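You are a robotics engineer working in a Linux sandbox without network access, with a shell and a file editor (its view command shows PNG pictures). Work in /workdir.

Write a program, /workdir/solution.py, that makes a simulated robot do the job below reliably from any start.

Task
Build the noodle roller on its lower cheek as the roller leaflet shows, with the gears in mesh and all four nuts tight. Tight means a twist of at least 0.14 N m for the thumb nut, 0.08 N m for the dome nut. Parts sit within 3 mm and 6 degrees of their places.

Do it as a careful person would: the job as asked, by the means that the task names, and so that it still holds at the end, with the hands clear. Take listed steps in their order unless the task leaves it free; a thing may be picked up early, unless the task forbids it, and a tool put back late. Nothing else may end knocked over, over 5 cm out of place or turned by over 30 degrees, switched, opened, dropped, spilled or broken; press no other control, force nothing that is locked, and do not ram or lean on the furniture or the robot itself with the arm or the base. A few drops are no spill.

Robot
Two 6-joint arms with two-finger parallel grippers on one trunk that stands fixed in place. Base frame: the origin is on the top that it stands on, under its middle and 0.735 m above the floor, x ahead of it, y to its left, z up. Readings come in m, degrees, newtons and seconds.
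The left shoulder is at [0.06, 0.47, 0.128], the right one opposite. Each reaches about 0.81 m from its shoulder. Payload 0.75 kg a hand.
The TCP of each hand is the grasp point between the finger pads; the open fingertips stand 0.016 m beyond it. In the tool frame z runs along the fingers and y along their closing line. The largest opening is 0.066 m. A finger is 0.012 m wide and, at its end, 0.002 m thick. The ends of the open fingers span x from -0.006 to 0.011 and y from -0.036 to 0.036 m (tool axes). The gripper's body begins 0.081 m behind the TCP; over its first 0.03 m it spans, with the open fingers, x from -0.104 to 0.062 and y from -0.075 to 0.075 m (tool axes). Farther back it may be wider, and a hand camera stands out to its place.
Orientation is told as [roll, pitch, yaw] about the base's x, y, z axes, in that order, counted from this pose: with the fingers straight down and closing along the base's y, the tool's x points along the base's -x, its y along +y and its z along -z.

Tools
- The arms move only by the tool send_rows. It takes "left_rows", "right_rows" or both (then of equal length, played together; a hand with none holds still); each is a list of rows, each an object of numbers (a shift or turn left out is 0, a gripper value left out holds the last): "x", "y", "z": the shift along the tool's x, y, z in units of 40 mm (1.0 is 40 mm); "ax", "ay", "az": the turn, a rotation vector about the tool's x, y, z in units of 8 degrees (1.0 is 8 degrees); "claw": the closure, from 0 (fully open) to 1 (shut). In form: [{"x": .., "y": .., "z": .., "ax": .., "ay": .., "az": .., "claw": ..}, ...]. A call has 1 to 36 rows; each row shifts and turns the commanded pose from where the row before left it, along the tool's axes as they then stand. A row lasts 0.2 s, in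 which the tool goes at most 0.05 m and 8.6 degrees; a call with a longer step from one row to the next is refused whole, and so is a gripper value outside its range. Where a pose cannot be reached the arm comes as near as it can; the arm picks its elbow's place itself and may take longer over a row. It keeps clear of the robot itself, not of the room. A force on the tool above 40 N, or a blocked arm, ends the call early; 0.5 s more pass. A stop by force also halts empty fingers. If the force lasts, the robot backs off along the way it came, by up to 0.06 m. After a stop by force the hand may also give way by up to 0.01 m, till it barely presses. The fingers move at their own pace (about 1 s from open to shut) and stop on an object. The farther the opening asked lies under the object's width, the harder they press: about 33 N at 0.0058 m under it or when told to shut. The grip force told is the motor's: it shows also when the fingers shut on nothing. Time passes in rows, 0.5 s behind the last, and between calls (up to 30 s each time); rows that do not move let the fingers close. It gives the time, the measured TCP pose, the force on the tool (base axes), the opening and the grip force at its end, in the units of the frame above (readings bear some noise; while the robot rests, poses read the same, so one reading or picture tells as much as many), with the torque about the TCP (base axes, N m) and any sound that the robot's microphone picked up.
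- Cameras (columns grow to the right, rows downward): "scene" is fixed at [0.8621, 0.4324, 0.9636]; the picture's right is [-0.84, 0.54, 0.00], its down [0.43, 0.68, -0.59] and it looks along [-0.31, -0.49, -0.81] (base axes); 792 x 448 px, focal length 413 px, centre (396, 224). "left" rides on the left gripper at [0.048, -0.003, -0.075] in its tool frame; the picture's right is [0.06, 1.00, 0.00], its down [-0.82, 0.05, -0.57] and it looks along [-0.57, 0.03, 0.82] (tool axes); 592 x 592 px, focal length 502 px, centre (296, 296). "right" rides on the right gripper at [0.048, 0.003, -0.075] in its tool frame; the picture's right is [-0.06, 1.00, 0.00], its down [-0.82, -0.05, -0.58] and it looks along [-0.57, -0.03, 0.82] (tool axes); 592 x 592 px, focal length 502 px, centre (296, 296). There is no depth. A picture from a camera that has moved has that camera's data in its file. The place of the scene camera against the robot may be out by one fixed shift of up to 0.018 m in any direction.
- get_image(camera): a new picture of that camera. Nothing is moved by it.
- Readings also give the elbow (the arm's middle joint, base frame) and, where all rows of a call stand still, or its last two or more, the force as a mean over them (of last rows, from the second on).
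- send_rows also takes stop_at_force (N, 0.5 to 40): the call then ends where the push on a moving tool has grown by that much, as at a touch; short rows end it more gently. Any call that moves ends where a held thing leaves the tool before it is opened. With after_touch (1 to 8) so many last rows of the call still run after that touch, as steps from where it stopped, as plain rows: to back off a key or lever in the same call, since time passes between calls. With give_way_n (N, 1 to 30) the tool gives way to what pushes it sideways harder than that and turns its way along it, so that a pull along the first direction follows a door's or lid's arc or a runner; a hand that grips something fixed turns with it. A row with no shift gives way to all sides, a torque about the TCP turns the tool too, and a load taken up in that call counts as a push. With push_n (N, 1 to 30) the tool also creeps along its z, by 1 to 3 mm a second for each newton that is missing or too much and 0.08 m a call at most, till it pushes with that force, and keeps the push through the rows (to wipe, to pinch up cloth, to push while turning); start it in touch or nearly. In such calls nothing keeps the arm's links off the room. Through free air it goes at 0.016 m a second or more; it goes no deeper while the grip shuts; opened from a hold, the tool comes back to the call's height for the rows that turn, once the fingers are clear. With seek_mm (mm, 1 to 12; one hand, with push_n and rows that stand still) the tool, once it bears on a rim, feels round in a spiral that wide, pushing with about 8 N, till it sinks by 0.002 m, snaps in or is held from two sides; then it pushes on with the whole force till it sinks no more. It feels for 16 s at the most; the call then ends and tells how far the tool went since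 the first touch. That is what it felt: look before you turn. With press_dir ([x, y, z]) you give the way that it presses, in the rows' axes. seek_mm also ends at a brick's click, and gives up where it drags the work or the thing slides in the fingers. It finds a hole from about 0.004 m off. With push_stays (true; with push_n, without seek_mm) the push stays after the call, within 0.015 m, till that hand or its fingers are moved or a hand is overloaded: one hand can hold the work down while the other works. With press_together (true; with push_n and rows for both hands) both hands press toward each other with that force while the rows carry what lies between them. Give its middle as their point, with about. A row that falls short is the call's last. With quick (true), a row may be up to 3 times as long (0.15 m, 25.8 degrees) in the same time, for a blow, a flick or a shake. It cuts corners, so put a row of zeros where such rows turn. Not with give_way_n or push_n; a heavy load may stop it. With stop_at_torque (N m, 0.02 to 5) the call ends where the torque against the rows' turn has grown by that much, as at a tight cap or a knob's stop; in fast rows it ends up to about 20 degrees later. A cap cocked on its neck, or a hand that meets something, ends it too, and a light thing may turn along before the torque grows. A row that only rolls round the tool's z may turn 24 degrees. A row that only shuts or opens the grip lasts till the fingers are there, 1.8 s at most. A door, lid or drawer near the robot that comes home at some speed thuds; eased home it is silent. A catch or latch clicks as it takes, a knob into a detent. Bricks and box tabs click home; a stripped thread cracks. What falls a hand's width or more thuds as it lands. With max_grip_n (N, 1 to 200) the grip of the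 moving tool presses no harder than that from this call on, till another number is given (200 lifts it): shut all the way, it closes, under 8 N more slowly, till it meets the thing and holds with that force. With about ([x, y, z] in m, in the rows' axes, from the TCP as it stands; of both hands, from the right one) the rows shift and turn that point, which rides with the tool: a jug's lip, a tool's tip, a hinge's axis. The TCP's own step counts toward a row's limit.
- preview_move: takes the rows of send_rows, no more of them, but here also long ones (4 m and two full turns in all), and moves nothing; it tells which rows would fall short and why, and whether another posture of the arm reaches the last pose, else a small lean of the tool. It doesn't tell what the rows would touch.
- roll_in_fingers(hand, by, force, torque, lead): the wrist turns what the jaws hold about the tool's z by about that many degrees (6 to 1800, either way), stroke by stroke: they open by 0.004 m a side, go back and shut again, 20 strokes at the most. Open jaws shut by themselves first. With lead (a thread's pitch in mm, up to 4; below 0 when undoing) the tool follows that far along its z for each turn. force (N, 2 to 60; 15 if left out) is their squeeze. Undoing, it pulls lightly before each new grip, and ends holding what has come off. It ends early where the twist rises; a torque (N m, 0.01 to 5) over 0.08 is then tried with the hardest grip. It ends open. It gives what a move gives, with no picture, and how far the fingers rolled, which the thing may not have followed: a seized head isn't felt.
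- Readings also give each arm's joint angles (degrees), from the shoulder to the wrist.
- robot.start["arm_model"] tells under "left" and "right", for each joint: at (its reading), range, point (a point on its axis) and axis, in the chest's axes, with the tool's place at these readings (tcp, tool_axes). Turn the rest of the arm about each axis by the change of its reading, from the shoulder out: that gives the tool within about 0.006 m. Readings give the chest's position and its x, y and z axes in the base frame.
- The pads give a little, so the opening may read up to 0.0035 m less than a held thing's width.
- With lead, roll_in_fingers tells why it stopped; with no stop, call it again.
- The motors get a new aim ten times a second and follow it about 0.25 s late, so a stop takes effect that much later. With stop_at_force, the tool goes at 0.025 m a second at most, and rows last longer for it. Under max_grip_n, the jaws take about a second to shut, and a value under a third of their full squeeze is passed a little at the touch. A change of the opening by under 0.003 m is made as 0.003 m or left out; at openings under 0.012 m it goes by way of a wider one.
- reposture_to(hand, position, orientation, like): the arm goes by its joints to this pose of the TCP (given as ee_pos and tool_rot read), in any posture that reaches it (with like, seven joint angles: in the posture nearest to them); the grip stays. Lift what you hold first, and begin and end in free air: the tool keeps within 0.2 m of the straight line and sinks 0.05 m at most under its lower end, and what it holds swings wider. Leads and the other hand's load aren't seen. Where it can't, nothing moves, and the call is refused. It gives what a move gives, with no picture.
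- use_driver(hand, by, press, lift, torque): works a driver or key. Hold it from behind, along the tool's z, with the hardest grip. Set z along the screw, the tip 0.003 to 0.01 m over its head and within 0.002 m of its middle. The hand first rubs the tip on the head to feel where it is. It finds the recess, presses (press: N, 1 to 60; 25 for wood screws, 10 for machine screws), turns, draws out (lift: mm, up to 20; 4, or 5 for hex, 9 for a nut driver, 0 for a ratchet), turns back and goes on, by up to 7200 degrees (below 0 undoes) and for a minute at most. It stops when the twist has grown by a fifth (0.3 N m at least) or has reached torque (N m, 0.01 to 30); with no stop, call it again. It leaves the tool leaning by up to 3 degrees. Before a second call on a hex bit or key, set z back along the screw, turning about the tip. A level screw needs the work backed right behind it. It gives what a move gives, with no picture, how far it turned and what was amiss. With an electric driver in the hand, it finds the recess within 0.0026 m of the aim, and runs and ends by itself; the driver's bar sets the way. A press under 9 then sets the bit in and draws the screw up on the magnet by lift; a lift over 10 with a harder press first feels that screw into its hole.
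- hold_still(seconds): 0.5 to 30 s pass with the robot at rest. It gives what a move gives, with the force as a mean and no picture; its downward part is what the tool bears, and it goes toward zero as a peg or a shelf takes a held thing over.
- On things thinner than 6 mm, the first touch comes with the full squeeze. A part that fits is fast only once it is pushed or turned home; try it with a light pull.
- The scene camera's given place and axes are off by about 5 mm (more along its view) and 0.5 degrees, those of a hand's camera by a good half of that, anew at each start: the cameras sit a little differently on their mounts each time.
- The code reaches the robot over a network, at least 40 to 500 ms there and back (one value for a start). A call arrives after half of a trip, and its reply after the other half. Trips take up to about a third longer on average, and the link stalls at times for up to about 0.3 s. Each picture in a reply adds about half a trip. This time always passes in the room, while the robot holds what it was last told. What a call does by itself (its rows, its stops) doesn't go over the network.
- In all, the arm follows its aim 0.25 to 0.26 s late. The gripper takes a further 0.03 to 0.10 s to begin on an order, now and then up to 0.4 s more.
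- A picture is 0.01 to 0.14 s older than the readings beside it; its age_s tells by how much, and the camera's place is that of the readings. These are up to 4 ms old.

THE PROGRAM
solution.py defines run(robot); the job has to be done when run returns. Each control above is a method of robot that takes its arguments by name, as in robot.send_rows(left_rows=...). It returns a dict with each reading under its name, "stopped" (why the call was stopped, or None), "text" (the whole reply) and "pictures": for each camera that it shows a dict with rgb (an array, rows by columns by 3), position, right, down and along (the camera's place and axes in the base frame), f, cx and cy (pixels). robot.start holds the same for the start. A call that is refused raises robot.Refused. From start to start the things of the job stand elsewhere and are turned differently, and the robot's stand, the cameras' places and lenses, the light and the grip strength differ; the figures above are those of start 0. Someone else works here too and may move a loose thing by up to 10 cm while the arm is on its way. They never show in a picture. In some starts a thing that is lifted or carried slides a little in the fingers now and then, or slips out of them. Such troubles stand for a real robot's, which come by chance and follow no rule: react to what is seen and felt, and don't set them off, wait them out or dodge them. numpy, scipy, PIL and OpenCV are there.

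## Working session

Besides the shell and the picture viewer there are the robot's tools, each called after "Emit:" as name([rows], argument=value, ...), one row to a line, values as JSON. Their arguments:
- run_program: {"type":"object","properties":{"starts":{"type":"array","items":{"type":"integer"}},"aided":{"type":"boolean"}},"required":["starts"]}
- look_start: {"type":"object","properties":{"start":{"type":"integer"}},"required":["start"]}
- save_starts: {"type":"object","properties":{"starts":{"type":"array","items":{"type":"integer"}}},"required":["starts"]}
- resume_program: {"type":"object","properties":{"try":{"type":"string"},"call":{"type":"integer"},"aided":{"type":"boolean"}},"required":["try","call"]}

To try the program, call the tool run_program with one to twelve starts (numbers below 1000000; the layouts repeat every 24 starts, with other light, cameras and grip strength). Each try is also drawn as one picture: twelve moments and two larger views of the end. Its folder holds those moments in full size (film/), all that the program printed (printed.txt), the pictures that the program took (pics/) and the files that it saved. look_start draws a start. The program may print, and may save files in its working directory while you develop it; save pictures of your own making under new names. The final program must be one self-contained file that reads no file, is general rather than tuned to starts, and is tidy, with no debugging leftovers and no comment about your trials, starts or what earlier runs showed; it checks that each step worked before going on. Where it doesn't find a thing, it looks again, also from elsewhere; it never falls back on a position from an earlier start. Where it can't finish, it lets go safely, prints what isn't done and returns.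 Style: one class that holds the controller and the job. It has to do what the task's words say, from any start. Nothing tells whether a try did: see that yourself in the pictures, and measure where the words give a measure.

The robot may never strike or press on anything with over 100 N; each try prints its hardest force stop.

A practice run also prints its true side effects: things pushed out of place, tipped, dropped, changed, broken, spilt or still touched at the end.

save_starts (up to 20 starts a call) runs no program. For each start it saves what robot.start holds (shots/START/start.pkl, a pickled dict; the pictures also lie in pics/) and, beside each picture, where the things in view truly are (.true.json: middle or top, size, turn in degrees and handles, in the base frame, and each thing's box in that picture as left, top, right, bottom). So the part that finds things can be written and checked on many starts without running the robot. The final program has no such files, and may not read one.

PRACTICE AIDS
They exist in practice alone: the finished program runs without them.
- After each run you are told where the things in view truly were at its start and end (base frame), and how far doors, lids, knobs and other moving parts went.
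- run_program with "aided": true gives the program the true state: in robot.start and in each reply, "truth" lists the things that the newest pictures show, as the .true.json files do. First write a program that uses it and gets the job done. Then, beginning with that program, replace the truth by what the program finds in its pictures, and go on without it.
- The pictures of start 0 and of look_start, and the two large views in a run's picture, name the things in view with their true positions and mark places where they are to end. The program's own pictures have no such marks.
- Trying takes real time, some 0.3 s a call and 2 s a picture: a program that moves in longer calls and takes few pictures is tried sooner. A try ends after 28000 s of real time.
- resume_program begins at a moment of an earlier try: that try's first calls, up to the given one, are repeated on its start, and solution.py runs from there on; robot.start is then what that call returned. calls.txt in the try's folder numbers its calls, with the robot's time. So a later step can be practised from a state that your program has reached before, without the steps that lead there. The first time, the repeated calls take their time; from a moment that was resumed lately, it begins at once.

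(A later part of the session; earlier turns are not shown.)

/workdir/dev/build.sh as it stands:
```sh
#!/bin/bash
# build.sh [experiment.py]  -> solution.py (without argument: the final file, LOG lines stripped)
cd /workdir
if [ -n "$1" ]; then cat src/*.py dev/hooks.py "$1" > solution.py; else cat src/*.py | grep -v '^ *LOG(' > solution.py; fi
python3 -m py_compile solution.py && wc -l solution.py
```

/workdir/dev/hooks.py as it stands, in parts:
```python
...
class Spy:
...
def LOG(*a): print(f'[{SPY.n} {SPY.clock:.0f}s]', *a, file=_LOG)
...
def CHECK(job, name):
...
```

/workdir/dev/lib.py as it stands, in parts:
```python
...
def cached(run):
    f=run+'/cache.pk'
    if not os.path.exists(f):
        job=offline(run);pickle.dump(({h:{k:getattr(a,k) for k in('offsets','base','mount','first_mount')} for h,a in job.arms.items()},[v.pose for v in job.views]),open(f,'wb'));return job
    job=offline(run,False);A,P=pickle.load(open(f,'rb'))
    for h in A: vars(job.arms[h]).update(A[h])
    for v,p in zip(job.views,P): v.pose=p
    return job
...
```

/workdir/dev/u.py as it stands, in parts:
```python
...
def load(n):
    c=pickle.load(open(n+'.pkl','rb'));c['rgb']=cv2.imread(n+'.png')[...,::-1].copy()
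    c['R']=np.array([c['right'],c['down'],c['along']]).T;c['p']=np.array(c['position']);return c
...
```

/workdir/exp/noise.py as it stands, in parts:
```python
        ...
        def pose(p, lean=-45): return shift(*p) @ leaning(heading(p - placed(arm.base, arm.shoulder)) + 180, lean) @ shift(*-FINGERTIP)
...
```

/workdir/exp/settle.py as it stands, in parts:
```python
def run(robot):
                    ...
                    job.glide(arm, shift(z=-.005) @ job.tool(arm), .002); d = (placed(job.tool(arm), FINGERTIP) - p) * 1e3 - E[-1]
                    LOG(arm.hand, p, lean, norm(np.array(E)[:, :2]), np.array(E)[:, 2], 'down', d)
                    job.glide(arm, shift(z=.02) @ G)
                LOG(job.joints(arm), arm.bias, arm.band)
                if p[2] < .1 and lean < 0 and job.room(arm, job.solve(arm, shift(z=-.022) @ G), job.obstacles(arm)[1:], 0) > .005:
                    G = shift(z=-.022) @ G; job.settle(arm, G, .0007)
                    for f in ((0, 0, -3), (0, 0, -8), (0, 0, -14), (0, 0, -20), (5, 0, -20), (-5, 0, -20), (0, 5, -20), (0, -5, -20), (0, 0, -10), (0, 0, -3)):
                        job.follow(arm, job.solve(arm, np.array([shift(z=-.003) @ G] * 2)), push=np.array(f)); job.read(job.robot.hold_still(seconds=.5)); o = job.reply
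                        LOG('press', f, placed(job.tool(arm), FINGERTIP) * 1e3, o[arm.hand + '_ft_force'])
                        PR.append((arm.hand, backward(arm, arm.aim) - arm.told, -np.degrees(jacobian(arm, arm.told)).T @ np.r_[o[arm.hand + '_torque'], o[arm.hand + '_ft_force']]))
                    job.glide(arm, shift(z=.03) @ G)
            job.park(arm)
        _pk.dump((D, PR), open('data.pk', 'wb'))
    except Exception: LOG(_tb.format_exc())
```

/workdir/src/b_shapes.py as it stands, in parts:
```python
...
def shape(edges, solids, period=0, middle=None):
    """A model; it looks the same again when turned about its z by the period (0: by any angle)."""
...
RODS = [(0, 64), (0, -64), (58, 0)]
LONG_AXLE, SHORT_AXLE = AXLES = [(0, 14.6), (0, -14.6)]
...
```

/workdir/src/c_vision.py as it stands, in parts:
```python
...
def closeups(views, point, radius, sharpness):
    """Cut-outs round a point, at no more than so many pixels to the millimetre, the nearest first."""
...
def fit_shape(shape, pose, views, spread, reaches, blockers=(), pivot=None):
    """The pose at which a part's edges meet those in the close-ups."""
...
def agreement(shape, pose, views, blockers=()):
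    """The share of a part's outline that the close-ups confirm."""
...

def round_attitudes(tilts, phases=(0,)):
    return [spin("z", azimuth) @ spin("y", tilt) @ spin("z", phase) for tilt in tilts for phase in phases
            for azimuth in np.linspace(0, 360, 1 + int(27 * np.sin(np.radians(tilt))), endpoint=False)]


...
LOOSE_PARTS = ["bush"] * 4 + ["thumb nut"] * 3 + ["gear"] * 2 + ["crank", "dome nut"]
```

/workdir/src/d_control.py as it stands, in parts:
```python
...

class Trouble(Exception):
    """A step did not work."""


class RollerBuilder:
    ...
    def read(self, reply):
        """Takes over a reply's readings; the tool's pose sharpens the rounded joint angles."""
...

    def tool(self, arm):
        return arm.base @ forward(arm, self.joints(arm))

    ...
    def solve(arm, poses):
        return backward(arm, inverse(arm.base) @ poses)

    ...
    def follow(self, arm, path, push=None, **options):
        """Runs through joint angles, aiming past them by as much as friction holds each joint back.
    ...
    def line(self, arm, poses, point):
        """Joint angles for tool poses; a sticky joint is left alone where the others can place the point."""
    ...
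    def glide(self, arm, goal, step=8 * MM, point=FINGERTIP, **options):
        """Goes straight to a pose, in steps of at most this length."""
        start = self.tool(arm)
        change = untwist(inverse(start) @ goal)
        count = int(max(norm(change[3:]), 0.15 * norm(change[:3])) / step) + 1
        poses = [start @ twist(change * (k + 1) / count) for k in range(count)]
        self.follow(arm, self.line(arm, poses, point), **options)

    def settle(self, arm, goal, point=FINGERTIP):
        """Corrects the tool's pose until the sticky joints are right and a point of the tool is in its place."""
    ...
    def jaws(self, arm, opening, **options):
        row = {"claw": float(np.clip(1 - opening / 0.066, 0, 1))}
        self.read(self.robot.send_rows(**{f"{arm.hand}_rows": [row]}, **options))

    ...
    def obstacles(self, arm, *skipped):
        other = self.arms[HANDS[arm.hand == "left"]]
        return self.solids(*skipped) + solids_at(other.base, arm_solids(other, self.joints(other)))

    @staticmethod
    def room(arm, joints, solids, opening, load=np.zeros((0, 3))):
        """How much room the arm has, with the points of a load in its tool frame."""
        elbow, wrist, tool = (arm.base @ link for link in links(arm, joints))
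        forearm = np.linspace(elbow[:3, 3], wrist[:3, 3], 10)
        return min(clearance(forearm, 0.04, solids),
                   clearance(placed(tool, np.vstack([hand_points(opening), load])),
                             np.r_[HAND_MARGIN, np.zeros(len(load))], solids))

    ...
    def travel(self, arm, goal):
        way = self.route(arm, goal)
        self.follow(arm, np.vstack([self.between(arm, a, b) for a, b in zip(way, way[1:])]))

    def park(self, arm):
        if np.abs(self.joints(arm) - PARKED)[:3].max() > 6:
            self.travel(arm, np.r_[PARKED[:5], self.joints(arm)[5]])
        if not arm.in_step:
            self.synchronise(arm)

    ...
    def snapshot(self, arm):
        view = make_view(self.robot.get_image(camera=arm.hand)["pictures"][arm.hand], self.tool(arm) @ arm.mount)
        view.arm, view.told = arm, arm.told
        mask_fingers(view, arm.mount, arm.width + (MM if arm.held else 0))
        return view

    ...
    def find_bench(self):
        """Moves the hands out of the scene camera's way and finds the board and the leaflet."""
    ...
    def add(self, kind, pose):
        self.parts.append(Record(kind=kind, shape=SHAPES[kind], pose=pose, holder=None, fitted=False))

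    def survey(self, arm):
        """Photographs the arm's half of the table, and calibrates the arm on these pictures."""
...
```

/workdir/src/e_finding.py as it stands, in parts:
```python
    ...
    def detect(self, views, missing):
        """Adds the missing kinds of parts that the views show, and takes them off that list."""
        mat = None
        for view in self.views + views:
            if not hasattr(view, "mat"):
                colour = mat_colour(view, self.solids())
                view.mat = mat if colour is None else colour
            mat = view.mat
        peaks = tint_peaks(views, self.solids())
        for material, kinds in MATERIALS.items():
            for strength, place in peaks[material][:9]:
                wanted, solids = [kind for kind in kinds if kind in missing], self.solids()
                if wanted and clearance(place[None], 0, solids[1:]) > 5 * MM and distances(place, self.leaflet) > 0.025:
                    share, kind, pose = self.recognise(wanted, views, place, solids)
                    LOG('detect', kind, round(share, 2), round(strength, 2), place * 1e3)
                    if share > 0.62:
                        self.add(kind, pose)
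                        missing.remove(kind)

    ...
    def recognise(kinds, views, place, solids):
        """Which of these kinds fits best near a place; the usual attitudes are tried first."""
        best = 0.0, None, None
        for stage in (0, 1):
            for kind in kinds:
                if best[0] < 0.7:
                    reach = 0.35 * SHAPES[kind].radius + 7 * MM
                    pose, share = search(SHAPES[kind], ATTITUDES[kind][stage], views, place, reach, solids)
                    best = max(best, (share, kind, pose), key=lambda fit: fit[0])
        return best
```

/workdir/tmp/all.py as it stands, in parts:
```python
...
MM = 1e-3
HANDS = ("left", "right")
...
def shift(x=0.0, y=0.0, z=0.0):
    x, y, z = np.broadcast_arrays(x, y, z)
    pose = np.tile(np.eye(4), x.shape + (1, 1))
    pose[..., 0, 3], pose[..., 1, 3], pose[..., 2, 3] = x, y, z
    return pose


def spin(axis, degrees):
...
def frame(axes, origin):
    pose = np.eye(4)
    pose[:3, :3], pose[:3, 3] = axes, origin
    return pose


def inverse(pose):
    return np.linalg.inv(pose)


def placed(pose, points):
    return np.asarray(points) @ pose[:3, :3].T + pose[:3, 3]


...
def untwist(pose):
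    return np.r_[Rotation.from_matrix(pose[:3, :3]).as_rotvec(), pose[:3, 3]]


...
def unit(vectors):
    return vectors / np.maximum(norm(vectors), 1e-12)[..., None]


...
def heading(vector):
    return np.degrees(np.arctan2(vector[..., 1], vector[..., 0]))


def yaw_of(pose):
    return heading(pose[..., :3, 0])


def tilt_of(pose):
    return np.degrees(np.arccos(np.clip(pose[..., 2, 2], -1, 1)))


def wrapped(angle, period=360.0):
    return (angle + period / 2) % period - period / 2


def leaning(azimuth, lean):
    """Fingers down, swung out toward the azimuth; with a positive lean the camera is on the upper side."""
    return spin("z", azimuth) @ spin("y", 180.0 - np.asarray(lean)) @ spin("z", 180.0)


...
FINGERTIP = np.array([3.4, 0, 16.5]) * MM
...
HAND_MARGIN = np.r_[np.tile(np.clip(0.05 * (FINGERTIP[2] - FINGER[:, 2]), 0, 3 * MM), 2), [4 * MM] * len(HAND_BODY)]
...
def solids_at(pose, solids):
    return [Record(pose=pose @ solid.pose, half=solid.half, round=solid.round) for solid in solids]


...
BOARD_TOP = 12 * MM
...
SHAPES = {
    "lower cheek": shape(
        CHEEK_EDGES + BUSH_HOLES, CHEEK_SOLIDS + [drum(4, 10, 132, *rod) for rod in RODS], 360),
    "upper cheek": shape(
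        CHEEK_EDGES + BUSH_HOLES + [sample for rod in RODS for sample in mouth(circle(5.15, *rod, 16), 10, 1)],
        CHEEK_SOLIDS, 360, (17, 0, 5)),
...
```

```bash
cd /workdir && sed -i 's/if share > 0.62:/if share > 0.59:/; s/if best\[0\] < 0.7:/if best[0] < 0.67:/' src/e_finding.py && cat >> src/b_shapes.py <<'E'


# ---------------------------------------------------------------- grips and seats (mm)

AZIMUTHS, LEANS = np.meshgrid(np.arange(0, 360, 10), np.arange(-180, 180, 3), indexing="ij")


def grip_site(width, low, high, x=0, y=0, beyond=5, every=10, first=0, cost=0.0):
    """Tool poses in a part's frame that take an upright band of it, for each azimuth and lean."""
    sine, cosine = np.sin(np.radians(LEANS)), np.cos(np.radians(LEANS))
    height = np.where(cosine > 0.4, low + 1 + 5 * np.abs(sine), (low + high) / 2 - 4 * cosine)
    tools = (shift(x * MM, y * MM) @ spin("z", AZIMUTHS) @ shift(beyond * sine * MM, 0, height * MM)
             @ leaning(0, LEANS) @ shift(*-FINGERTIP))
    return Record(width=width * MM, tools=tools, centre=np.array([x, y, (low + high) / 2]) * MM,
                  cost=np.where((AZIMUTHS - first) % every, np.inf, cost))


GRIP_SITES = {
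    "bush": [grip_site(25, 9, 16), grip_site(25, 11, 16, beyond=1, cost=4)],
    "thumb nut": [grip_site(27, 3, 15), grip_site(27, 8, 15, beyond=3, cost=4)],
    "dome nut": [grip_site(21.5, 1, 11.4), grip_site(21.5, 5, 11.4, beyond=3, cost=4)],
    "gear": [grip_site(33.4, 1, 10, every=30), grip_site(33.4, 4, 10, beyond=3, every=30, cost=4)],
    "sleeve": [grip_site(16, 79, 99, beyond=11)],
    "short roller": [grip_site(12, 104, 123, beyond=9)],
    "long roller": [grip_site(12, 104, 123, beyond=9)],
    "crank": [grip_site(19, 2, 16, beyond=7), grip_site(16.2, 23, 42, x=55, beyond=9, cost=3)],
    "upper cheek": ([grip_site(42, -4, 10, x=x, every=180, cost=(x - 17) / 4) for x in (32, 37, 44, 52)]
                    + [grip_site(48, -4, 10, y=side * y, every=180, first=90, cost=y / 4)
                       for side in (-1, 1) for y in (29, 34, 41, 50)]),
}


def seat(kind, place, height, depth, yaw=0):
    """Where a part ends, and how far above that it first meets the others."""
    return Record(kind=kind, pose=shift(*np.array([*place, height]) * MM) @ spin("z", yaw), depth=depth * MM)


SEATS = [
    *[seat("bush", axle, 13, 9) for axle in AXLES],
    seat("short roller", SHORT_AXLE, 16, 13, yaw=15), seat("long roller", LONG_AXLE, 16, 13),
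    *[seat("sleeve", rod, 22, 122) for rod in RODS],
    seat("upper cheek", (0, 0), 121, 54),
    seat("bush", SHORT_AXLE, 122, 28), seat("bush", LONG_AXLE, 122, 53),
    *[seat("thumb nut", rod, 131, 13) for rod in RODS],
    seat("gear", SHORT_AXLE, 139, 11, yaw=15), seat("gear", LONG_AXLE, 139, 36),
    seat("crank", LONG_AXLE, 149, 26, yaw=180),
    seat("dome nut", LONG_AXLE, 165, 10),
]
E
python3 - <<'E'
s=open('/workdir/src/d_control.py').read()
s=s.replace("def room(arm, joints, solids, opening, load=np.zeros((0, 3))):","def room(arm, joints, solids, opening, load=np.zeros((0, 3)), caution=1.0):").replace("np.r_[HAND_MARGIN, np.zeros(len(load))]","np.r_[caution * HAND_MARGIN, np.zeros(len(load))]")
open('/workdir/src/d_control.py','w').write(s)
E
cat > src/f_planning.py <<'E'

    # ------------------------------------------------------------ choosing grips

    def effort(self, arm, tools, opening, solids, rise):
        """What speaks against each tool pose, which the hand has to leave straight upward; and its joint angles."""
        joints, raised = self.solve(arm, tools), self.solve(arm, shift(z=rise) @ tools)
        margin = np.minimum(self.margin(arm, joints), self.margin(arm, raised))
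        slope, cost = np.abs(tools[:, 2, 1]), np.full(len(tools), np.inf)
        for index in np.flatnonzero((margin > 0) & (slope < 0.5) & (tools[:, 2, 2] < -0.3)):
            room = self.room(arm, joints[index], solids, opening, caution=3.5)
            if room > 0 or (room > -0.012 and self.room(arm, joints[index], solids, opening, caution=0.5) > 0):
                cost[index] = 25 / (margin[index] + 3) - 0.5 * min(room, 0) / MM + 12 * slope[index]
        return cost + 4 * (1 + tools[:, 2, 2]), joints

    def efforts(self, arm, part, site, pose, rise):
        """The effort and the wrist's roll of each of a site's grips, with the part in a pose."""
        key = arm.hand, id(site), pose.tobytes()
        if key not in self.known_efforts:
            solids, usable = self.solids(part) + solids_at(pose, part.shape.solids), np.isfinite(site.cost)
            cost, roll = np.full(usable.shape, np.inf), np.zeros(usable.shape)
            cost[usable], joints = self.effort(arm, pose @ site.tools[usable], site.width + JAW_PLAY, solids, rise)
            roll[usable] = joints[:, 5]
            self.known_efforts[key] = cost, roll
        return self.known_efforts[key]

    def transfer(self, part, start, goal, rise, period):
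        """The best way to bring a part from one pose to another in a single grip, or None."""
        plans = []
        for arm in self.arms.values():
            for site in GRIP_SITES[part.kind]:
                take, first_roll = self.efforts(arm, part, site, start, LIFT)
                if np.isinf(take).all() or any(plan.cost < take.min() + site.cost.min() + 2 for plan in plans):
                    continue
                put, last_roll = self.efforts(arm, part, site, goal, rise)
                for turn in range(0, 36, max(period // 10, 1)):
                    cost = take + site.cost + np.roll(put, -turn, 0) + abs(first_roll - np.roll(last_roll, -turn, 0)) / 80
                    best = np.unravel_index(cost.argmin(), cost.shape)
                    if np.isfinite(cost[best]):
                        plans.append(Record(cost=cost[best], arm=arm, site=site, tool=site.tools[best],
                                            goal=goal @ spin("z", 10 * turn), lean=LEANS[best]))
        return min(plans, key=lambda plan: plan.cost, default=None)
E
sed -i 's/^class Trouble(Exception):/LIFT, JAW_PLAY = 25 * MM, 7 * MM\n\n\nclass Trouble(Exception):/' src/d_control.py
cat > tmp/t.py <<'E'
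exec(open('dev/lib.py').read())
def rng_(a):
    a=list(a);o=[]
    for x in a:
        if o and x-o[-1][1]==3: o[-1][1]=x
        else: o.append([x,x])
    return ','.join(f'{a}:{b}' for a,b in o) or '-'
for s in sys.argv[1:]:
    r=glob.glob(f'runs/0[01][019]_start{s}')[0];job=cached(r);print('start',s)
    for k,P in pickle.load(open(r+'/found.pk','rb')): job.add(k,P)
    for st in SEATS:
        job.known_efforts={};t0=time.time();p=[p for p in job.parts if p.kind==st.kind and not p.fitted][0];pl=job.transfer(p,p.pose,st.pose,st.depth+.012,p.shape.period);o='%-12s %.1fs T%-3.0f'%(st.kind,time.time()-t0,tilt_of(p.pose))+(' %s %3d %4.1f'%(pl.arm.hand[0],pl.lean,pl.cost) if pl else ' NONE      ')
        for a in job.arms.values():
            F=np.any([np.isfinite(job.efforts(a,p,si,st.pose,st.depth+.012)[0]) for si in GRIP_SITES[p.kind]],0);o+=' | '+rng_(LEANS[0][F.any(0)])+(' n%d/%d'%(F.sum(0)[:60].max(),F.sum(0)[60:].max()) if 'nut' in p.kind else '')
        if not pl:
            for a in job.arms.values(): o+=' pick '+rng_(LEANS[0][np.any([np.isfinite(job.efforts(a,p,si,p.pose,LIFT)[0]) for si in GRIP_SITES[p.kind]],0).any(0)])
        print(o);p.pose=st.pose;p.fitted=True
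E
python3 tmp/t.py 1 11
```

```text
start 1
bush         1.9s T74  NONE       | -66:-42,42:48 | -63:-15,15:45 pick - pick -123:-105,105:117
bush         4.3s T1   r -54  9.5 | 21:21,27:27 | -60:-24,9:12,24:45
short roller 1.7s T0   r -24  2.6 | -72:-30,30:72 | -72:-18,18:72
long roller  1.7s T0   r  42  4.3 | -72:-24,24:72 | -72:-24,24:72
sleeve       1.1s T0   r -60  6.2 | -72:-27,27:72 | -66:-51,-45:-45,42:45,51:63
sleeve       1.1s T0   r  27  3.0 | - | -72:-21,21:72
sleeve       0.8s T0   r  48  7.8 | -60:-60,-54:-51,48:51,72:72 | -72:-60,-54:-45,42:51,57:72
upper cheek  1.5s T0   l  39 11.8 | -72:-30,30:72 | -72:-24,21:72
bush         4.1s T1   r  27  3.3 | -66:-36,33:66 | -66:-21,21:66
bush         2.3s T3   r  39  4.8 | -66:-30,30:66 | -66:-30,27:66
thumb nut    2.3s T2   l -27  3.0 | -72:-18,15:72 n14/14 | -72:-36,33:69 n7/5
thumb nut    1.1s T0   l -45  6.8 | -63:-42,39:63 n6/3 | -72:-12,9:72 n16/15
thumb nut    2.1s T179 NONE       | -72:-39,39:72 n6/6 | -72:-33,33:72 n8/8 pick -180:-165,165:177 pick -
gear         0.6s T0   r -57 12.7 | -66:-36,33:66 | -72:-21,21:72
gear         2.2s T1   l -33  4.8 | -72:-30,27:72 | -69:-30,27:72
crank        2.2s T12  l -54 12.9 | -72:-24,21:72 | -72:-24,21:72
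dome nut     9.7s T3   r  33  3.9 | -72:-30,27:72 n10/9 | -72:-27,27:72 n10/9
start 11Traceback (most recent call last):
  File "/workdir/tmp/t.py", line 10, in <module>
    for k,P in pickle.load(open(r+'/found.pk','rb')): job.add(k,P)
                           ~~~~^^^^^^^^^^^^^^^^^^^^
FileNotFoundError: [Errno 2] No such file or directory: 'runs/011_start11/found.pk'
```

```bash
cd /workdir && python3 - <<'E'
s=open('src/c_vision.py').read()
s=s.replace('''def round_attitudes(''','''def at_rest(shape, pose):
    """A fitted pose, set exactly level on the board or the table where it nearly is so."""
    middle, tilt = placed(pose, shape.middle), tilt_of(pose)
    if shape is SHAPES["gear"] and tilt > 90:
        return at_rest(shape, pose @ shift(z=2 * shape.middle[2]) @ spin("x", 180))
    if not shape.period:
        pose = shift(*middle) @ spin("z", heading(pose[:3, 2])) @ spin("y", tilt) @ shift(*-shape.middle)
    level = shift(*middle) @ spin("z", yaw_of(pose)) @ spin("x", 180 * (tilt > 90)) @ shift(*-shape.middle)
    for ground in (0, BOARD_TOP):
        drop = placed(level, shape.edges[:, :3])[:, 2].min() - ground
        if abs(wrapped(tilt, 180)) < 9 and abs(drop) < 1.5 * MM:
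            return shift(z=-drop) @ level
    return pose


def round_attitudes(''')
open('src/c_vision.py','w').write(s)
E
sed -i 's/self.add(kind, pose)/self.add(kind, at_rest(SHAPES[kind], pose))/' src/e_finding.py
cat > src/g_handling.py <<'E'

    # ------------------------------------------------------------ handling parts

    def refit(self, part, pose, views, spread, pivot=None):
        """A part's pose fitted to the views from a guess that is a few millimetres off, and the share seen."""
        solids = self.solids(part)
        for sharpness, reaches in ((1.6, (6, 5, 4, 3)), (4, (4, 3, 2, 2))):
            close = closeups(views, placed(pose, part.shape.middle), part.shape.radius + 5 * MM, sharpness)
            pose = fit_shape(part.shape, pose, close, spread, reaches, solids, pivot)
        return pose, agreement(part.shape, pose, close, solids)

    def check_grip(self, arm):
        """Sees how the part lies in the fingers."""
        part, tool, view = arm.held, self.tool(arm), self.snapshot(arm)
        pose = tool @ part.grip
        ahead = unit(np.cross(tool[:3, 1], pose[:3, 2]))
        pivot = frame(np.c_[ahead, np.cross(pose[:3, 2], ahead), pose[:3, 2]], placed(pose, part.site.centre))
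        seen, share = self.refit(part, pose, [view], [0.5, 2, 4 if part.shape.period else 0.01, 2, 0.4, 1.5], pivot)
        LOG('grip', part.kind, untwist(inverse(pivot) @ seen @ inverse(pose) @ pivot) * np.repeat([57.3, 1e3], 3), '%.2f' % share, arm.width)
        part.grip = inverse(tool) @ seen
        return view

    def pick(self, part, plan):
        arm, width = plan.arm, plan.site.width
        self.park(self.other(arm))
        grasp, solids = self.solve(arm, part.pose @ plan.tool), self.obstacles(arm)
        opening = next((width + play for play in (0.018, 0.012) if self.room(arm, grasp, solids, width + play) > 0),
                       width + JAW_PLAY)
        self.jaws(arm, opening)
        self.travel(arm, self.solve(arm, shift(z=LIFT) @ part.pose @ plan.tool))
        self.glide(arm, shift(z=LIFT - 8 * MM) @ part.pose @ plan.tool)
        seen, share = self.refit(part, part.pose, [self.snapshot(arm)], [0.01, 0.01, 3 if part.shape.period else 0.01, 2, 2, 0.1])
        LOG('pick', part.kind, plan.arm.hand, plan.lean, (seen - part.pose)[:3, 3] * 1e3, '%.2f' % share)
        if share < 0.4:
            raise Trouble(f"the {part.kind} is not where it was")
        part.pose = seen
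        self.glide(arm, shift(z=3 * MM) @ part.pose @ plan.tool)
        self.settle(arm, shift(z=0.7 * MM) @ part.pose @ plan.tool)
        self.jaws(arm, 0)
        if not -5 * MM < arm.width - width < 2 * MM:
            raise Trouble(f"the fingers missed the {part.kind}")
        grip = inverse(self.tool(arm)) @ part.pose
        part.grip = shift(*(placed(grip, plan.site.centre) - placed(inverse(plan.tool), plan.site.centre)) * (1, 0, 1)) @ inverse(plan.tool)
        arm.held, part.holder, part.site = part, arm, plan.site
        self.glide(arm, shift(z=LIFT) @ self.tool(arm), 5 * MM)
        self.check_grip(arm)

    def release(self, arm):
        part = arm.held
        part.pose = self.tool(arm) @ part.grip
        self.glide(arm, self.tool(arm), push=np.zeros(3))
        self.jaws(arm, part.site.width + JAW_PLAY)
        arm.held = part.holder = None

    def insert(self, arm, goal, depth):
        part = arm.held
        above = shift(z=depth + 0.012) @ goal
        self.travel(arm, self.solve(arm, above @ inverse(part.grip)))
        self.glide(arm, shift(z=-7 * MM) @ above @ inverse(part.grip))
        self.check_grip(arm)
        for attempt in range(5):
            tool, point = goal @ inverse(part.grip), part.grip[:3, 3]
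            self.settle(arm, shift(z=depth + 2 * MM) @ tool, point)
            heights = np.r_[depth, depth - 2 * MM, np.arange(depth - 5 * MM, 0, -4 * MM), -MM]
            self.follow(arm, self.line(arm, shift(z=heights) @ tool, point), push=np.zeros(3))
            self.glide(arm, shift(z=-MM) @ self.tool(arm), push=np.array([0, 0, -3]))
            miss = placed(self.tool(arm), point) - goal[:3, 3]
            LOG('insert', miss * 1e3, self.reply[arm.hand + '_ft_force'])
            self.check_grip(arm)
            if miss[2] < 2 * MM:
                break
        self.release(arm)
        self.snapshot(arm)
        self.glide(arm, shift(z=LIFT) @ self.tool(arm))
E
python3 - <<'E'
s=open('/workdir/src/d_control.py').read()
s=s.replace('''        other = self.arms[HANDS[arm.hand == "left"]]
''','''        other = self.other(arm)
''').replace('''    def tool(self, arm):''','''    def other(self, arm):
        return self.arms[HANDS[arm.hand == "left"]]

    def tool(self, arm):''')
open('/workdir/src/d_control.py','w').write(s)
E
cat > exp/first.py <<'E'
def run(robot):
    try:
        job = RollerBuilder(Spy(robot))
        job.find_bench()
        for arm in job.arms.values(): job.survey(arm)
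        M = list(LOOSE_PARTS); job.detect(job.views, M); LOG(M)
        for st in SEATS[:10]:
            job.known_efforts = {}; CHECK(job, st.kind)
            for p in sorted([p for p in job.parts if p.kind == st.kind and not p.fitted], key=lambda p: (tilt_of(p.pose) > 20, p.pose[0, 3])):
                plan = job.transfer(p, p.pose, st.pose, st.depth + .012, p.shape.period)
                if plan: break
            job.pick(p, plan); job.insert(plan.arm, plan.goal, st.depth); p.fitted = True; p.pose = plan.goal
    except Exception: LOG(_tb.format_exc())
    job.known_efforts = {}; CHECK(job, 'end')
E
dev/build.sh exp/first.py; rm -rf runs/*/pics
```

```text
1429 solution.py
```

Emit:
run_program(starts=[10,13,21], aided=true)

```text
start 10: the program ran to its end; ended at 535 s after 401 calls; force stops 0; side effects: none; picture: runs/014_start10/film.png
truly, at the start (base frame, m): bush middle [0.431, -0.196, 0.02], turned 70.0 degrees; bush middle [0.318, -0.437, 0.02], turned 149.0 degrees; bush middle [0.475, -0.458, 0.02], turned -146.0 degrees; upper cheek middle [0.464, 0.184, 0.031], turned 88.0 degrees; bush middle [0.523, -0.361, 0.02], turned -124.0 degrees; spacer sleeve middle [0.353, -0.268, 0.062], turned 88.0 degrees; short roller middle [0.445, -0.371, 0.081], turned 88.0 degrees; spacer sleeve middle [0.35, -0.388, 0.062], turned 88.0 degrees; gear middle [0.661, 0.266, 0.014], turned -79.0 degrees; long roller middle [0.448, -0.291, 0.094], turned 88.0 degrees; gear middle [0.578, 0.304, 0.013], turned 145.0 degrees; spacer sleeve middle [0.352, -0.328, 0.062], turned 88.0 degrees; crank middle [0.651, 0.212, 0.024], turned 176.0 degrees; thumb nut middle [0.358, -0.201, 0.02], turned -85.0 degrees; thumb nut middle [0.334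, -0.071, 0.02], turned -163.0 degrees; thumb nut middle [0.576, 0.05, 0.02], turned 126.0 degrees
truly, at the end (base frame, m): bush middle [0.395, -0.094, 0.131], turned -95.0 degrees; upper cheek middle [0.426, -0.08, 0.124], turned 88.0 degrees; bush middle [0.397, -0.065, 0.131], turned -88.0 degrees; short roller middle [0.395, -0.094, 0.082], turned 106.0 degrees; spacer sleeve middle [0.441, -0.163, 0.02], turned 177.0 degrees; gear middle [0.662, 0.266, 0.014], turned -79.0 degrees; long roller middle [0.396, -0.065, 0.095], turned 88.0 degrees; gear middle [0.578, 0.305, 0.012], turned 144.0 degrees; spacer sleeve middle [0.393, -0.144, 0.072], turned 103.0 degrees; crank middle [0.651, 0.212, 0.024], turned 176.0 degrees; thumb nut middle [0.359, -0.201, 0.02], turned -85.0 degrees; thumb nut middle [0.334, -0.071, 0.02], turned -163.0 degrees; thumb nut middle [0.577, 0.05, 0.02], turned 126.0 degrees; dome nut middle [0.383, 0.21, 0.021], turned -168.0 degrees; lower cheek middle [0.426, -0.08, 0.079], turned 88.0 degrees; roller board middle [0.479, -0.082, 0.017], turned 88.0 degrees

start 13: the program ran to its end; ended at 678 s after 489 calls; force stops 1, the hardest at 44 N; side effects: nr cheek is still touched; nr bush1 is still touched; picture: runs/014_start13/film.png
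truly, at the start (base frame, m): bush middle [0.569, -0.207, 0.02], turned -103.0 degrees; bush middle [0.577, -0.024, 0.02], turned -68.0 degrees; bush middle [0.497, -0.2, 0.02], turned -102.0 degrees; upper cheek middle [0.465, 0.219, 0.031], turned 87.0 degrees; bush middle [0.393, -0.255, 0.02], turned -48.0 degrees; spacer sleeve middle [0.348, -0.231, 0.062], turned 87.0 degrees; short roller middle [0.438, -0.336, 0.081], turned 87.0 degrees; spacer sleeve middle [0.343, -0.351, 0.062], turned 87.0 degrees; gear middle [0.364, 0.081, 0.017], turned 107.0 degrees; long roller middle [0.442, -0.256, 0.094], turned 87.0 degrees; gear middle [0.514, -0.129, 0.017], turned 172.0 degrees; spacer sleeve middle [0.345, -0.291, 0.062], turned 87.0 degrees; crank middle [0.624, 0.126, 0.031], turned -153.0 degrees; thumb nut middle [0.563, -0.075, 0.02], turned -113.0 degrees; thumb nut middle [0.382, 0.193, 0.02], turned -176.0 degrees; thumb nut middle [0.364, 0.351, 0.014], turned -178.0 degrees
truly, at the end (base frame, m): bush middle [0.569, -0.207, 0.02], turned -103.0 degrees; bush middle [0.394, -0.055, 0.166], turned -52.0 degrees; bush middle [0.395, -0.057, 0.023], turned -63.0 degrees; upper cheek middle [0.427, -0.047, 0.156], turned 86.0 degrees; bush middle [0.398, -0.029, 0.023], turned -1.0 degrees; spacer sleeve middle [0.382, 0.029, 0.047], turned 90.0 degrees; short roller middle [0.361, -0.001, 0.033], turned -132.0 degrees; spacer sleeve middle [0.467, -0.001, 0.03], turned -170.0 degrees; long roller middle [0.3, 0.063, 0.014], turned 174.0 degrees; gear middle [0.514, -0.129, 0.017], turned 172.0 degrees; spacer sleeve middle [0.408, -0.089, 0.033], turned 155.0 degrees; crank middle [0.624, 0.126, 0.031], turned -153.0 degrees; thumb nut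 middle [0.563, -0.075, 0.02], turned -113.0 degrees; thumb nut middle [0.382, 0.193, 0.02], turned -176.0 degrees; thumb nut middle [0.364, 0.351, 0.014], turned -178.0 degrees; dome nut middle [0.535, 0.325, 0.021], turned 25.0 degrees

start 21: the program ran to its end; ended at 235 s after 146 calls; force stops 1, the hardest at 42 N; side effects: nr base is still touched; nr bush3 is still touched; picture: runs/014_start21/film.png
truly, at the start (base frame, m): bush middle [0.527, -0.196, 0.02], turned -90.0 degrees; bush middle [0.358, -0.372, 0.02], turned -72.0 degrees; bush middle [0.637, 0.065, 0.02], turned -92.0 degrees; upper cheek middle [0.52, 0.242, 0.031], turned 86.0 degrees; bush middle [0.503, -0.382, 0.02], turned 38.0 degrees; spacer sleeve middle [0.391, -0.205, 0.062], turned 86.0 degrees; short roller middle [0.478, -0.311, 0.081], turned 86.0 degrees; spacer sleeve middle [0.382, -0.324, 0.062], turned 86.0 degrees; gear middle [0.631, 0.166, 0.017], turned 94.0 degrees; long roller middle [0.484, -0.232, 0.094], turned 86.0 degrees; gear middle [0.642, -0.097, 0.017], turned -160.0 degrees; spacer sleeve middle [0.386, -0.265, 0.062], turned 86.0 degrees; crank middle [0.576, -0.022, 0.031], turned 45.0 degrees; thumb nut middle [0.53, 0.368, 0.011], turned -159.0 degrees; thumb nut middle [0.392, 0.101, 0.02], turned 31.0 degrees; thumb nut middle [0.438, 0.331, 0.02], turned 81.0 degrees
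truly, at the end (base frame, m): bush middle [0.527, -0.196, 0.02], turned -90.0 degrees; bush middle [0.441, -0.004, 0.021], turned -53.0 degrees; bush middle [0.637, 0.065, 0.02], turned -92.0 degrees; upper cheek middle [0.521, 0.242, 0.031], turned 86.0 degrees; bush middle [0.435, -0.026, 0.05], turned 76.0 degrees; spacer sleeve middle [0.391, -0.205, 0.062], turned 86.0 degrees; short roller middle [0.478, -0.311, 0.081], turned 86.0 degrees; spacer sleeve middle [0.382, -0.324, 0.062], turned 86.0 degrees; gear middle [0.631, 0.167, 0.017], turned 94.0 degrees; long roller middle [0.484, -0.232, 0.094], turned 86.0 degrees; gear middle [0.642, -0.097, 0.017], turned -160.0 degrees; spacer sleeve middle [0.387, -0.264, 0.062], turned 86.0 degrees; crank middle [0.576, -0.022, 0.031], turned 45.0 degrees; thumb nut middle [0.531, 0.368, 0.011], turned -160.0 degrees; thumb nut middle [0.392, 0.101, 0.02], turned 31.0 degrees; thumb nut middle [0.438, 0.331, 0.02], turned 81.0 degrees
```

```bash
cd /workdir; sed -E 's/ +/ /g; s/\[ /[/g; s/([0-9]\.[0-9])[0-9]([] ])/\1\2/g' runs/014_start10/log.txt | grep -v CHECK | cut -c1-110; tail -22 runs/014_start21/log.txt | grep -v '^  ' | cut -c1-200
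```

```text
[91 106s] detect gear 0.8 0.5 [254. 352. 18.6]
[91 106s] detect gear 0.8 0.4 [174. 388. 16.2]
[91 106s] detect thumb nut 0.7 0.7 [-62. 4. 21.]
[91 106s] detect thumb nut 0.7 0.7 [-34. -124. 21.]
[91 106s] detect thumb nut 0.7 0.6 [178. 136. 21.]
[91 106s] detect dome nut 0.8 0.4 [-22. 288. 21.]
[91 106s] detect bush 0.8 0.2 [94. -380. 21.]
[91 106s] detect bush 0.4 0.2 [222. 300. 21.]
[91 106s] detect bush 0.8 0.1 [134. -276. 21.]
[91 106s] detect bush 0.7 0.1 [-66. -368. 21.]
[91 106s] detect bush 0.8 0.1 [38. -120. 21.]
[91 106s] detect crank 0.7 0.3 [250. 300. 21.]
[91 106s] []
[95 127s] pick bush right -9 [-0.2 0.2 -0.0] 0.85
[106 137s] grip bush [0.0 -0.6 -0. 1.0 -0.0 0.3] 0.8 0.0238
[109 144s] grip bush [-0.0 -0.2 0. 0.1 0.0 -0.2] 0.8 0.0238
[119 153s] insert [0.0 0.3 0.2] [-2.1, -3.3, 6.5]
[120 153s] grip bush [0.0 -0.1 0. 0.0 -0.0 -0.1] 0.8 0.0238
[128 172s] pick bush right 6 [0.0 0.4 0.0] 0.81
[134 178s] grip bush [0.0 0.5 0. 0.1 -0.0 0.1] 0.7 0.0241
[137 182s] grip bush [-0.0 0.0 -0. 0.0 -0.0 -0.1] 0.7 0.0241
[143 188s] insert [0.0 -0.5 -0.0] [-1.1, -1.3, 6.9]
[144 188s] grip bush [0.0 -0.2 -0. -0.0 0.0 0.2 ] 0.7 0.0241
[152 202s] pick short roller right -6 [0.4 -0.1 0.0] 0.80
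[160 210s] grip short roller [-0.2 -1.5 -3.3 -0.3 -0.0 0.0] 0.8 0.0112
[163 216s] grip short roller [0.0 0.0 0.0 0.0 -0.0 -0.1 ] 0.8 0.0112
[167 220s] insert [1.2 0.3 -0.4] [-2.7, -3.3, 3.2]
[168 220s] grip short roller [0.0 0.5 0.2 0.0 0.0 -0.0] 0.8 0.0112
[176 234s] pick long roller right 6 [0.0 -0.3 -0.0] 0.73
[183 241s] grip long roller [0.7 0.9 -0.0 0.0 -0.0 -0.5] 0.7 0.0112
[186 245s] grip long roller [-0.2 -0.0 0.1 -0.0 -0.0 0.0] 0.7 0.0112
[194 253s] insert [0.7 -0.3 -0.5] [1.7, 1.9, 2.7]
[195 253s] grip long roller [-0.2 0.0 -0.0 -0.0 0.0 0.0] 0.7 0.0112
[204 271s] pick sleeve right 33 [0.1 0.1 0.0] 0.87
[211 277s] grip sleeve [0.0 -0.0 0. 0.0 -0.0 0.3] 0.8 0.0146
[214 281s] grip sleeve [-0.0 -0.1 -0. -0.0 -0.0 -0.1] 0.8 0.0146
[224 296s] insert [0.1 0.1 0.3] [-5.1, -8.0, 7.5]
[225 296s] grip sleeve [-0.0 0.0 -0. -0.5 0.1 -2.3] 0.7 0.0146
[233 309s] pick sleeve right -9 [-0.0 -0.5 -0.0] 0.77
[238 314s] grip sleeve [0.3 -0.1 -0. 0.2 -0.0 -0.4] 0.7 0.0146
[241 318s] grip sleeve [0.1 0.0 0. -0.0 -0.0 0.0] 0.7 0.0146
[245 328s] insert [-0.2 0.5 -4.6 ] [-3.9, -2.4, 0.7]
[246 328s] grip sleeve [-0.3 -0.0 -0. -1.1 0.0 0.2] 0.5 0.0146
[254 338s] pick sleeve right -21 [-0.3 -0.8 -0.0] 0.78
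[263 346s] grip sleeve [0.4 -1.3 -0. 0.1 -0.0 -0.3] 0.8 0.0146
[266 350s] grip sleeve [0.1 2.0 0. 1.4 -0.1 -0.9] 0.8 0.0146
[273 362s] insert [6.1 11.6 11.4] [-1.5, -1.4, 0.4]
[274 362s] grip sleeve [-0.2 0.5 0. -0.8 -0.2 -0.0] 0.0 0.0115
[280 376s] insert [12.2 18.1 55.4] [-7.0, -5.7, 1.9]
[281 376s] grip sleeve [-0.0 0.0 0. 0.1 -0.0 0.1] 0.1 0.0087
[285 388s] insert [0.8 -1.2 -4.7] [-4.5, -4.3, -0.3]
[286 388s] grip sleeve [0.0 -0.2 -0. 0.0 -0.0 -0.1] 0.0 0.0087
[295 404s] pick upper cheek left 33 [0.5 -0.7 -0.0] 0.79
[304 413s] grip upper cheek [-0.1 0.1 -0.2 0.2 0.1 -0.3] 0.7 0.0476
[307 418s] grip upper cheek [0.0 0.6 0.2 -0.0 -0.1 0.6] 0.8 0.0476
[317 430s] insert [0.5 -1.6 10.7] [-7.2, 8.4, -2.0]
[318 430s] grip upper cheek [-0.1 -0.5 -0.2 0.1 0.1 -0.6 ] 0.8 0.0476
[322 437s] insert [1.4 -1.6 9.8] [-11.3, 15.2, 0.9]
[323 437s] grip upper cheek [-0.0 -0.4 0.0 0.0 0. 0.0] 0.8 0.0476
[330 447s] insert [1.2 -0.2 -0.4] [-5.2, 7.2, 2.2]
[331 447s] grip upper cheek [0.1 0.3 0.2 -0.2 -0.1 0.5] 0.7 0.0476
[340 464s] pick bush right -6 [-0.0 0.1 0.0] 0.85
[346 469s] grip bush [-0.2 0.6 -0. -0.3 -0.0 0.1] 0.8 0.0241
[349 474s] grip bush [-0.2 -0.1 -0. 0.0 -0.0 -0.1 ] 0.8 0.0241
[353 479s] insert [1.1 0.9 8.0] [-0.3, 0.1, 7.2]
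[354 479s] grip bush [0.2 -0.7 -0. -0.4 -0.0 1.1] 0.7 0.0241
[359 485s] insert [1.7 0.1 3.2] [-3.7, -3.6, 2.4]
[360 485s] grip bush [0.1 2.0 0. 0.3 0.0 -0.6] 0.7 0.0238
[364 491s] insert [0.6 -0.3 -0.1] [-6.7, -6.9, -1.2]
[365 491s] grip bush [0.1 0.2 -0. 0.0 0.0 0.4] 0.7 0.0238
[373 504s] pick bush right -9 [-0.1 -0.0 -0.0] 0.87
[378 509s] grip bush [-0.0 0.3 -0. -0.1 -0.0 0. ] 0.8 0.0235
[381 514s] grip bush [-0.0 -0. -0. 0.0 -0.0 -0.0] 0.8 0.0235
[388 522s] insert [3.6 4.4 16.7] [-8.0, -8.8, 2.5]
[389 522s] grip bush [-0.1 4.0 -0. -0.0 -0.0 0.2 ] 0.8 0.0235
[396 532s] insert [1.3 0.3 0.0] [-4.3, -5.4, 5.7]
[397 532s] grip bush [0.0 -0.0 -0. 0.2 0.0 -0.1] 0.8 0.0235
[146 235s]   !! send_rows stopped in row 3 (right hand): the force on the tool passed its limit at 42 N (the readings are from after the stop); the commanded pose is now the measured one ['stops so fa
[146 235s] Traceback (most recent call last):
<run_path>.Trouble: the right arm stopped: stopped in row 3 (right hand): the force on the tool passed its limit at 42 N (the readings are from after the stop); the commanded pose is now the measured 

[146 235s] CHECK end
```

```bash
cd /workdir && for s in 10 13; do for f in $(ls -tr runs/014_start$s/state_*); do n=${f##*_}; n=${n%.pk}; echo -n "$n:$(grep "^$n " runs/014_start$s/calls.txt | cut -d' ' -f2)s@$(date -r $f +%M:%S) "; done; echo; done; cat > dev/lg <<'E'
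#!/bin/bash
sed -E 's/ +/ /g; s/\[ /[/g; s/ \]/]/g; s/([0-9]\.[0-9])[0-9]([] ,])/\1\2/g; s/-0\.0?([] ])/0\1/g; s/\b0\.0?([] ])/0\1/g; s/^\[([0-9]+) ([0-9]+)s\]/\1/' /workdir/runs/$1/log.txt | grep -vE "CHECK|detect" | cut -c1-${2:-150}
E
chmod +x dev/lg; dev/lg 014_start13 | head -42; echo; dev/lg 014_start21 | grep -v '^ ' | head -30
```

```text
91:106.4s@42:24 124:156.2s@43:50 148:191.8s@45:01 172:224.0s@46:07 199:256.1s@47:24 229:299.5s@49:29 250:331.5s@50:52 290:391.1s@54:25 335:450.3s@57:16 369:494.4s@59:40 401:535.4s@01:48 
91:115.5s@42:29 146:192.2s@47:16 178:236.9s@49:12 221:290.5s@52:21 274:348.2s@55:40 307:399.7s@58:37 330:435.9s@00:49 383:531.2s@08:06 440:611.8s@12:09 489:677.6s@16:39 
91 []
95 pick bush right 9 [0 0.5 0] 0.77
100 grip bush [0 -0.4 0 0 -0.1 -0.1] 0.7 0.0241
103 grip bush [0 -0.5 0 0.1 0 -0.3] 0.7 0.0241
109 insert [0.7 0.5 2.1] [-2.1, -2.2, 4.1]
110 grip bush [0 -0.9 0 0.2 0 0.2] 0.7 0.0241
117 insert [0.8 0.9 8.] [-0.4, -1.6, 3.2]
118 grip bush [0 -1.2 0 0.3 0 0.1] 0.7 0.0238
121 insert [3.9 3.6 8.8] [-0.4, -1.2, 3.9]
122 grip bush [0 -3.3 0 0 0 0.1] 0.8 0.0238
136 insert [2.1 3.4 10.] [-4.4, -6.3, 13.2]
137 grip bush [0 -0.9 0 1.0 0 -0.7] 0.6 0.0238
141 insert [4.6 2.1 10.1] [-1.4, -1.0, 14.1]
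142 grip bush [0 -0.6 0 0.1 0 -0.3] 0.6 0.0238
150 pick bush right 6 [0.2 0 0] 0.85
158 grip bush [0 0.1 0 0 0 0] 0.7 0.0238
161 grip bush [0 0 0 0 0 -0.1] 0.7 0.0238
168 insert [1.6 -0.3 2.1] [-4.0, -4.9, 7.6]
169 grip bush [0 1.7 0 0 -0.1 0.1] 0.7 0.0238
173 insert [1.3 -0.4 1.0] [-0.2, -1.1, 10.0]
174 grip bush [-0.1 0.6 0 0.4 0.1 -0.3] 0.6 0.0241
182 pick short roller right -9 [0.3 -0.3 0] 0.76
187 grip short roller [0.5 -1.1 -2.1 0.2 -0.1 -0.5] 0.8 0.0116
190 grip short roller [-0.1 0.2 -0.5 0 0 0] 0.8 0.0116
195 insert [9.6 5.3 14.1] [-5.2, -6.6, 1.6]
196 grip short roller [-0.2 5.5 -0.8 0 0 0.8] 0.8 0.0116
200 insert [8.4 5.4 14.8] [1.2, 0.9, 7.0]
201 grip short roller [0 5.4 0.7 0.1 0 0.5] 0.8 0.0116
205 insert [10.1 6.2 14.7] [-4.5, -5.5, 8.1]
206 grip short roller [0.1 3.4 0.4 0.7 0.1 -0.1] 0.6 0.0116
209 insert [12.0 7.8 14.6] [-3.5, -5.4, 8.3]
210 grip short roller [0.1 3.4 3.6 1.1 0.1 -0.4] 0.5 0.0116
216 insert [6.7 2.7 6.0] [-4.2, -6.7, 6.5]
217 grip short roller [0.4 1.8 2.6 -0.3 0 1.2] 0.4 0.0116
225 pick long roller right -21 [0 0 0] 0.75
238 grip long roller [0.1 -0.4 4.7 0.5 -0.2 -0.8] 0.7 0.0112
241 grip long roller [-0.1 0.3 0.5 0 0 0] 0.7 0.0112
245 insert [2.8 8.7 14.6] [-0.4, -0.4, 7.0]
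246 grip long roller [0.1 2.6 -1.8 0.1 0 0] 0.5 0.0112
249 insert [1.9 8.3 14.0] [-0.7, 1.2, 6.5]
250 grip long roller [0.2 1.5 -2.2 -1.2 0.1 1.3] 0.5 0.0112
258 insert [1.2 8.7 14.8] [0.8, 1.0, 6.7]

92 []
96 pick bush right -9 [0.1 0.4 0] 0.85
105 grip bush [0 -0.1 0 0.1 0 -0.1] 0.8 0.0239
108 grip bush [0 0.3 0 0 0 0.1] 0.8 0.0241
121 insert [-0.8 -0.3 1.0] [7.6, 7.4, 8.7]
122 grip bush [0 0 0 0 0 0.1] 0.8 0.0241
130 pick bush right 12 [0 0 0] 0.78
138 grip bush [0 -0.4 0 -0.3 0.1 -0.5] 0.7 0.0237
141 grip bush [0 -0.3 0 0 -0.1 -0.1] 0.8 0.0237
146 !! send_rows stopped in row 3 (right hand): the force on the tool passed its limit at 42 N (the readings are from after the stop); the commanded p
146 Traceback (most recent call last):
<run_path>.Trouble: the right arm stopped: stopped in row 3 (right hand): the force on the tool passed its limit at 42 N (the readings are from after 
```

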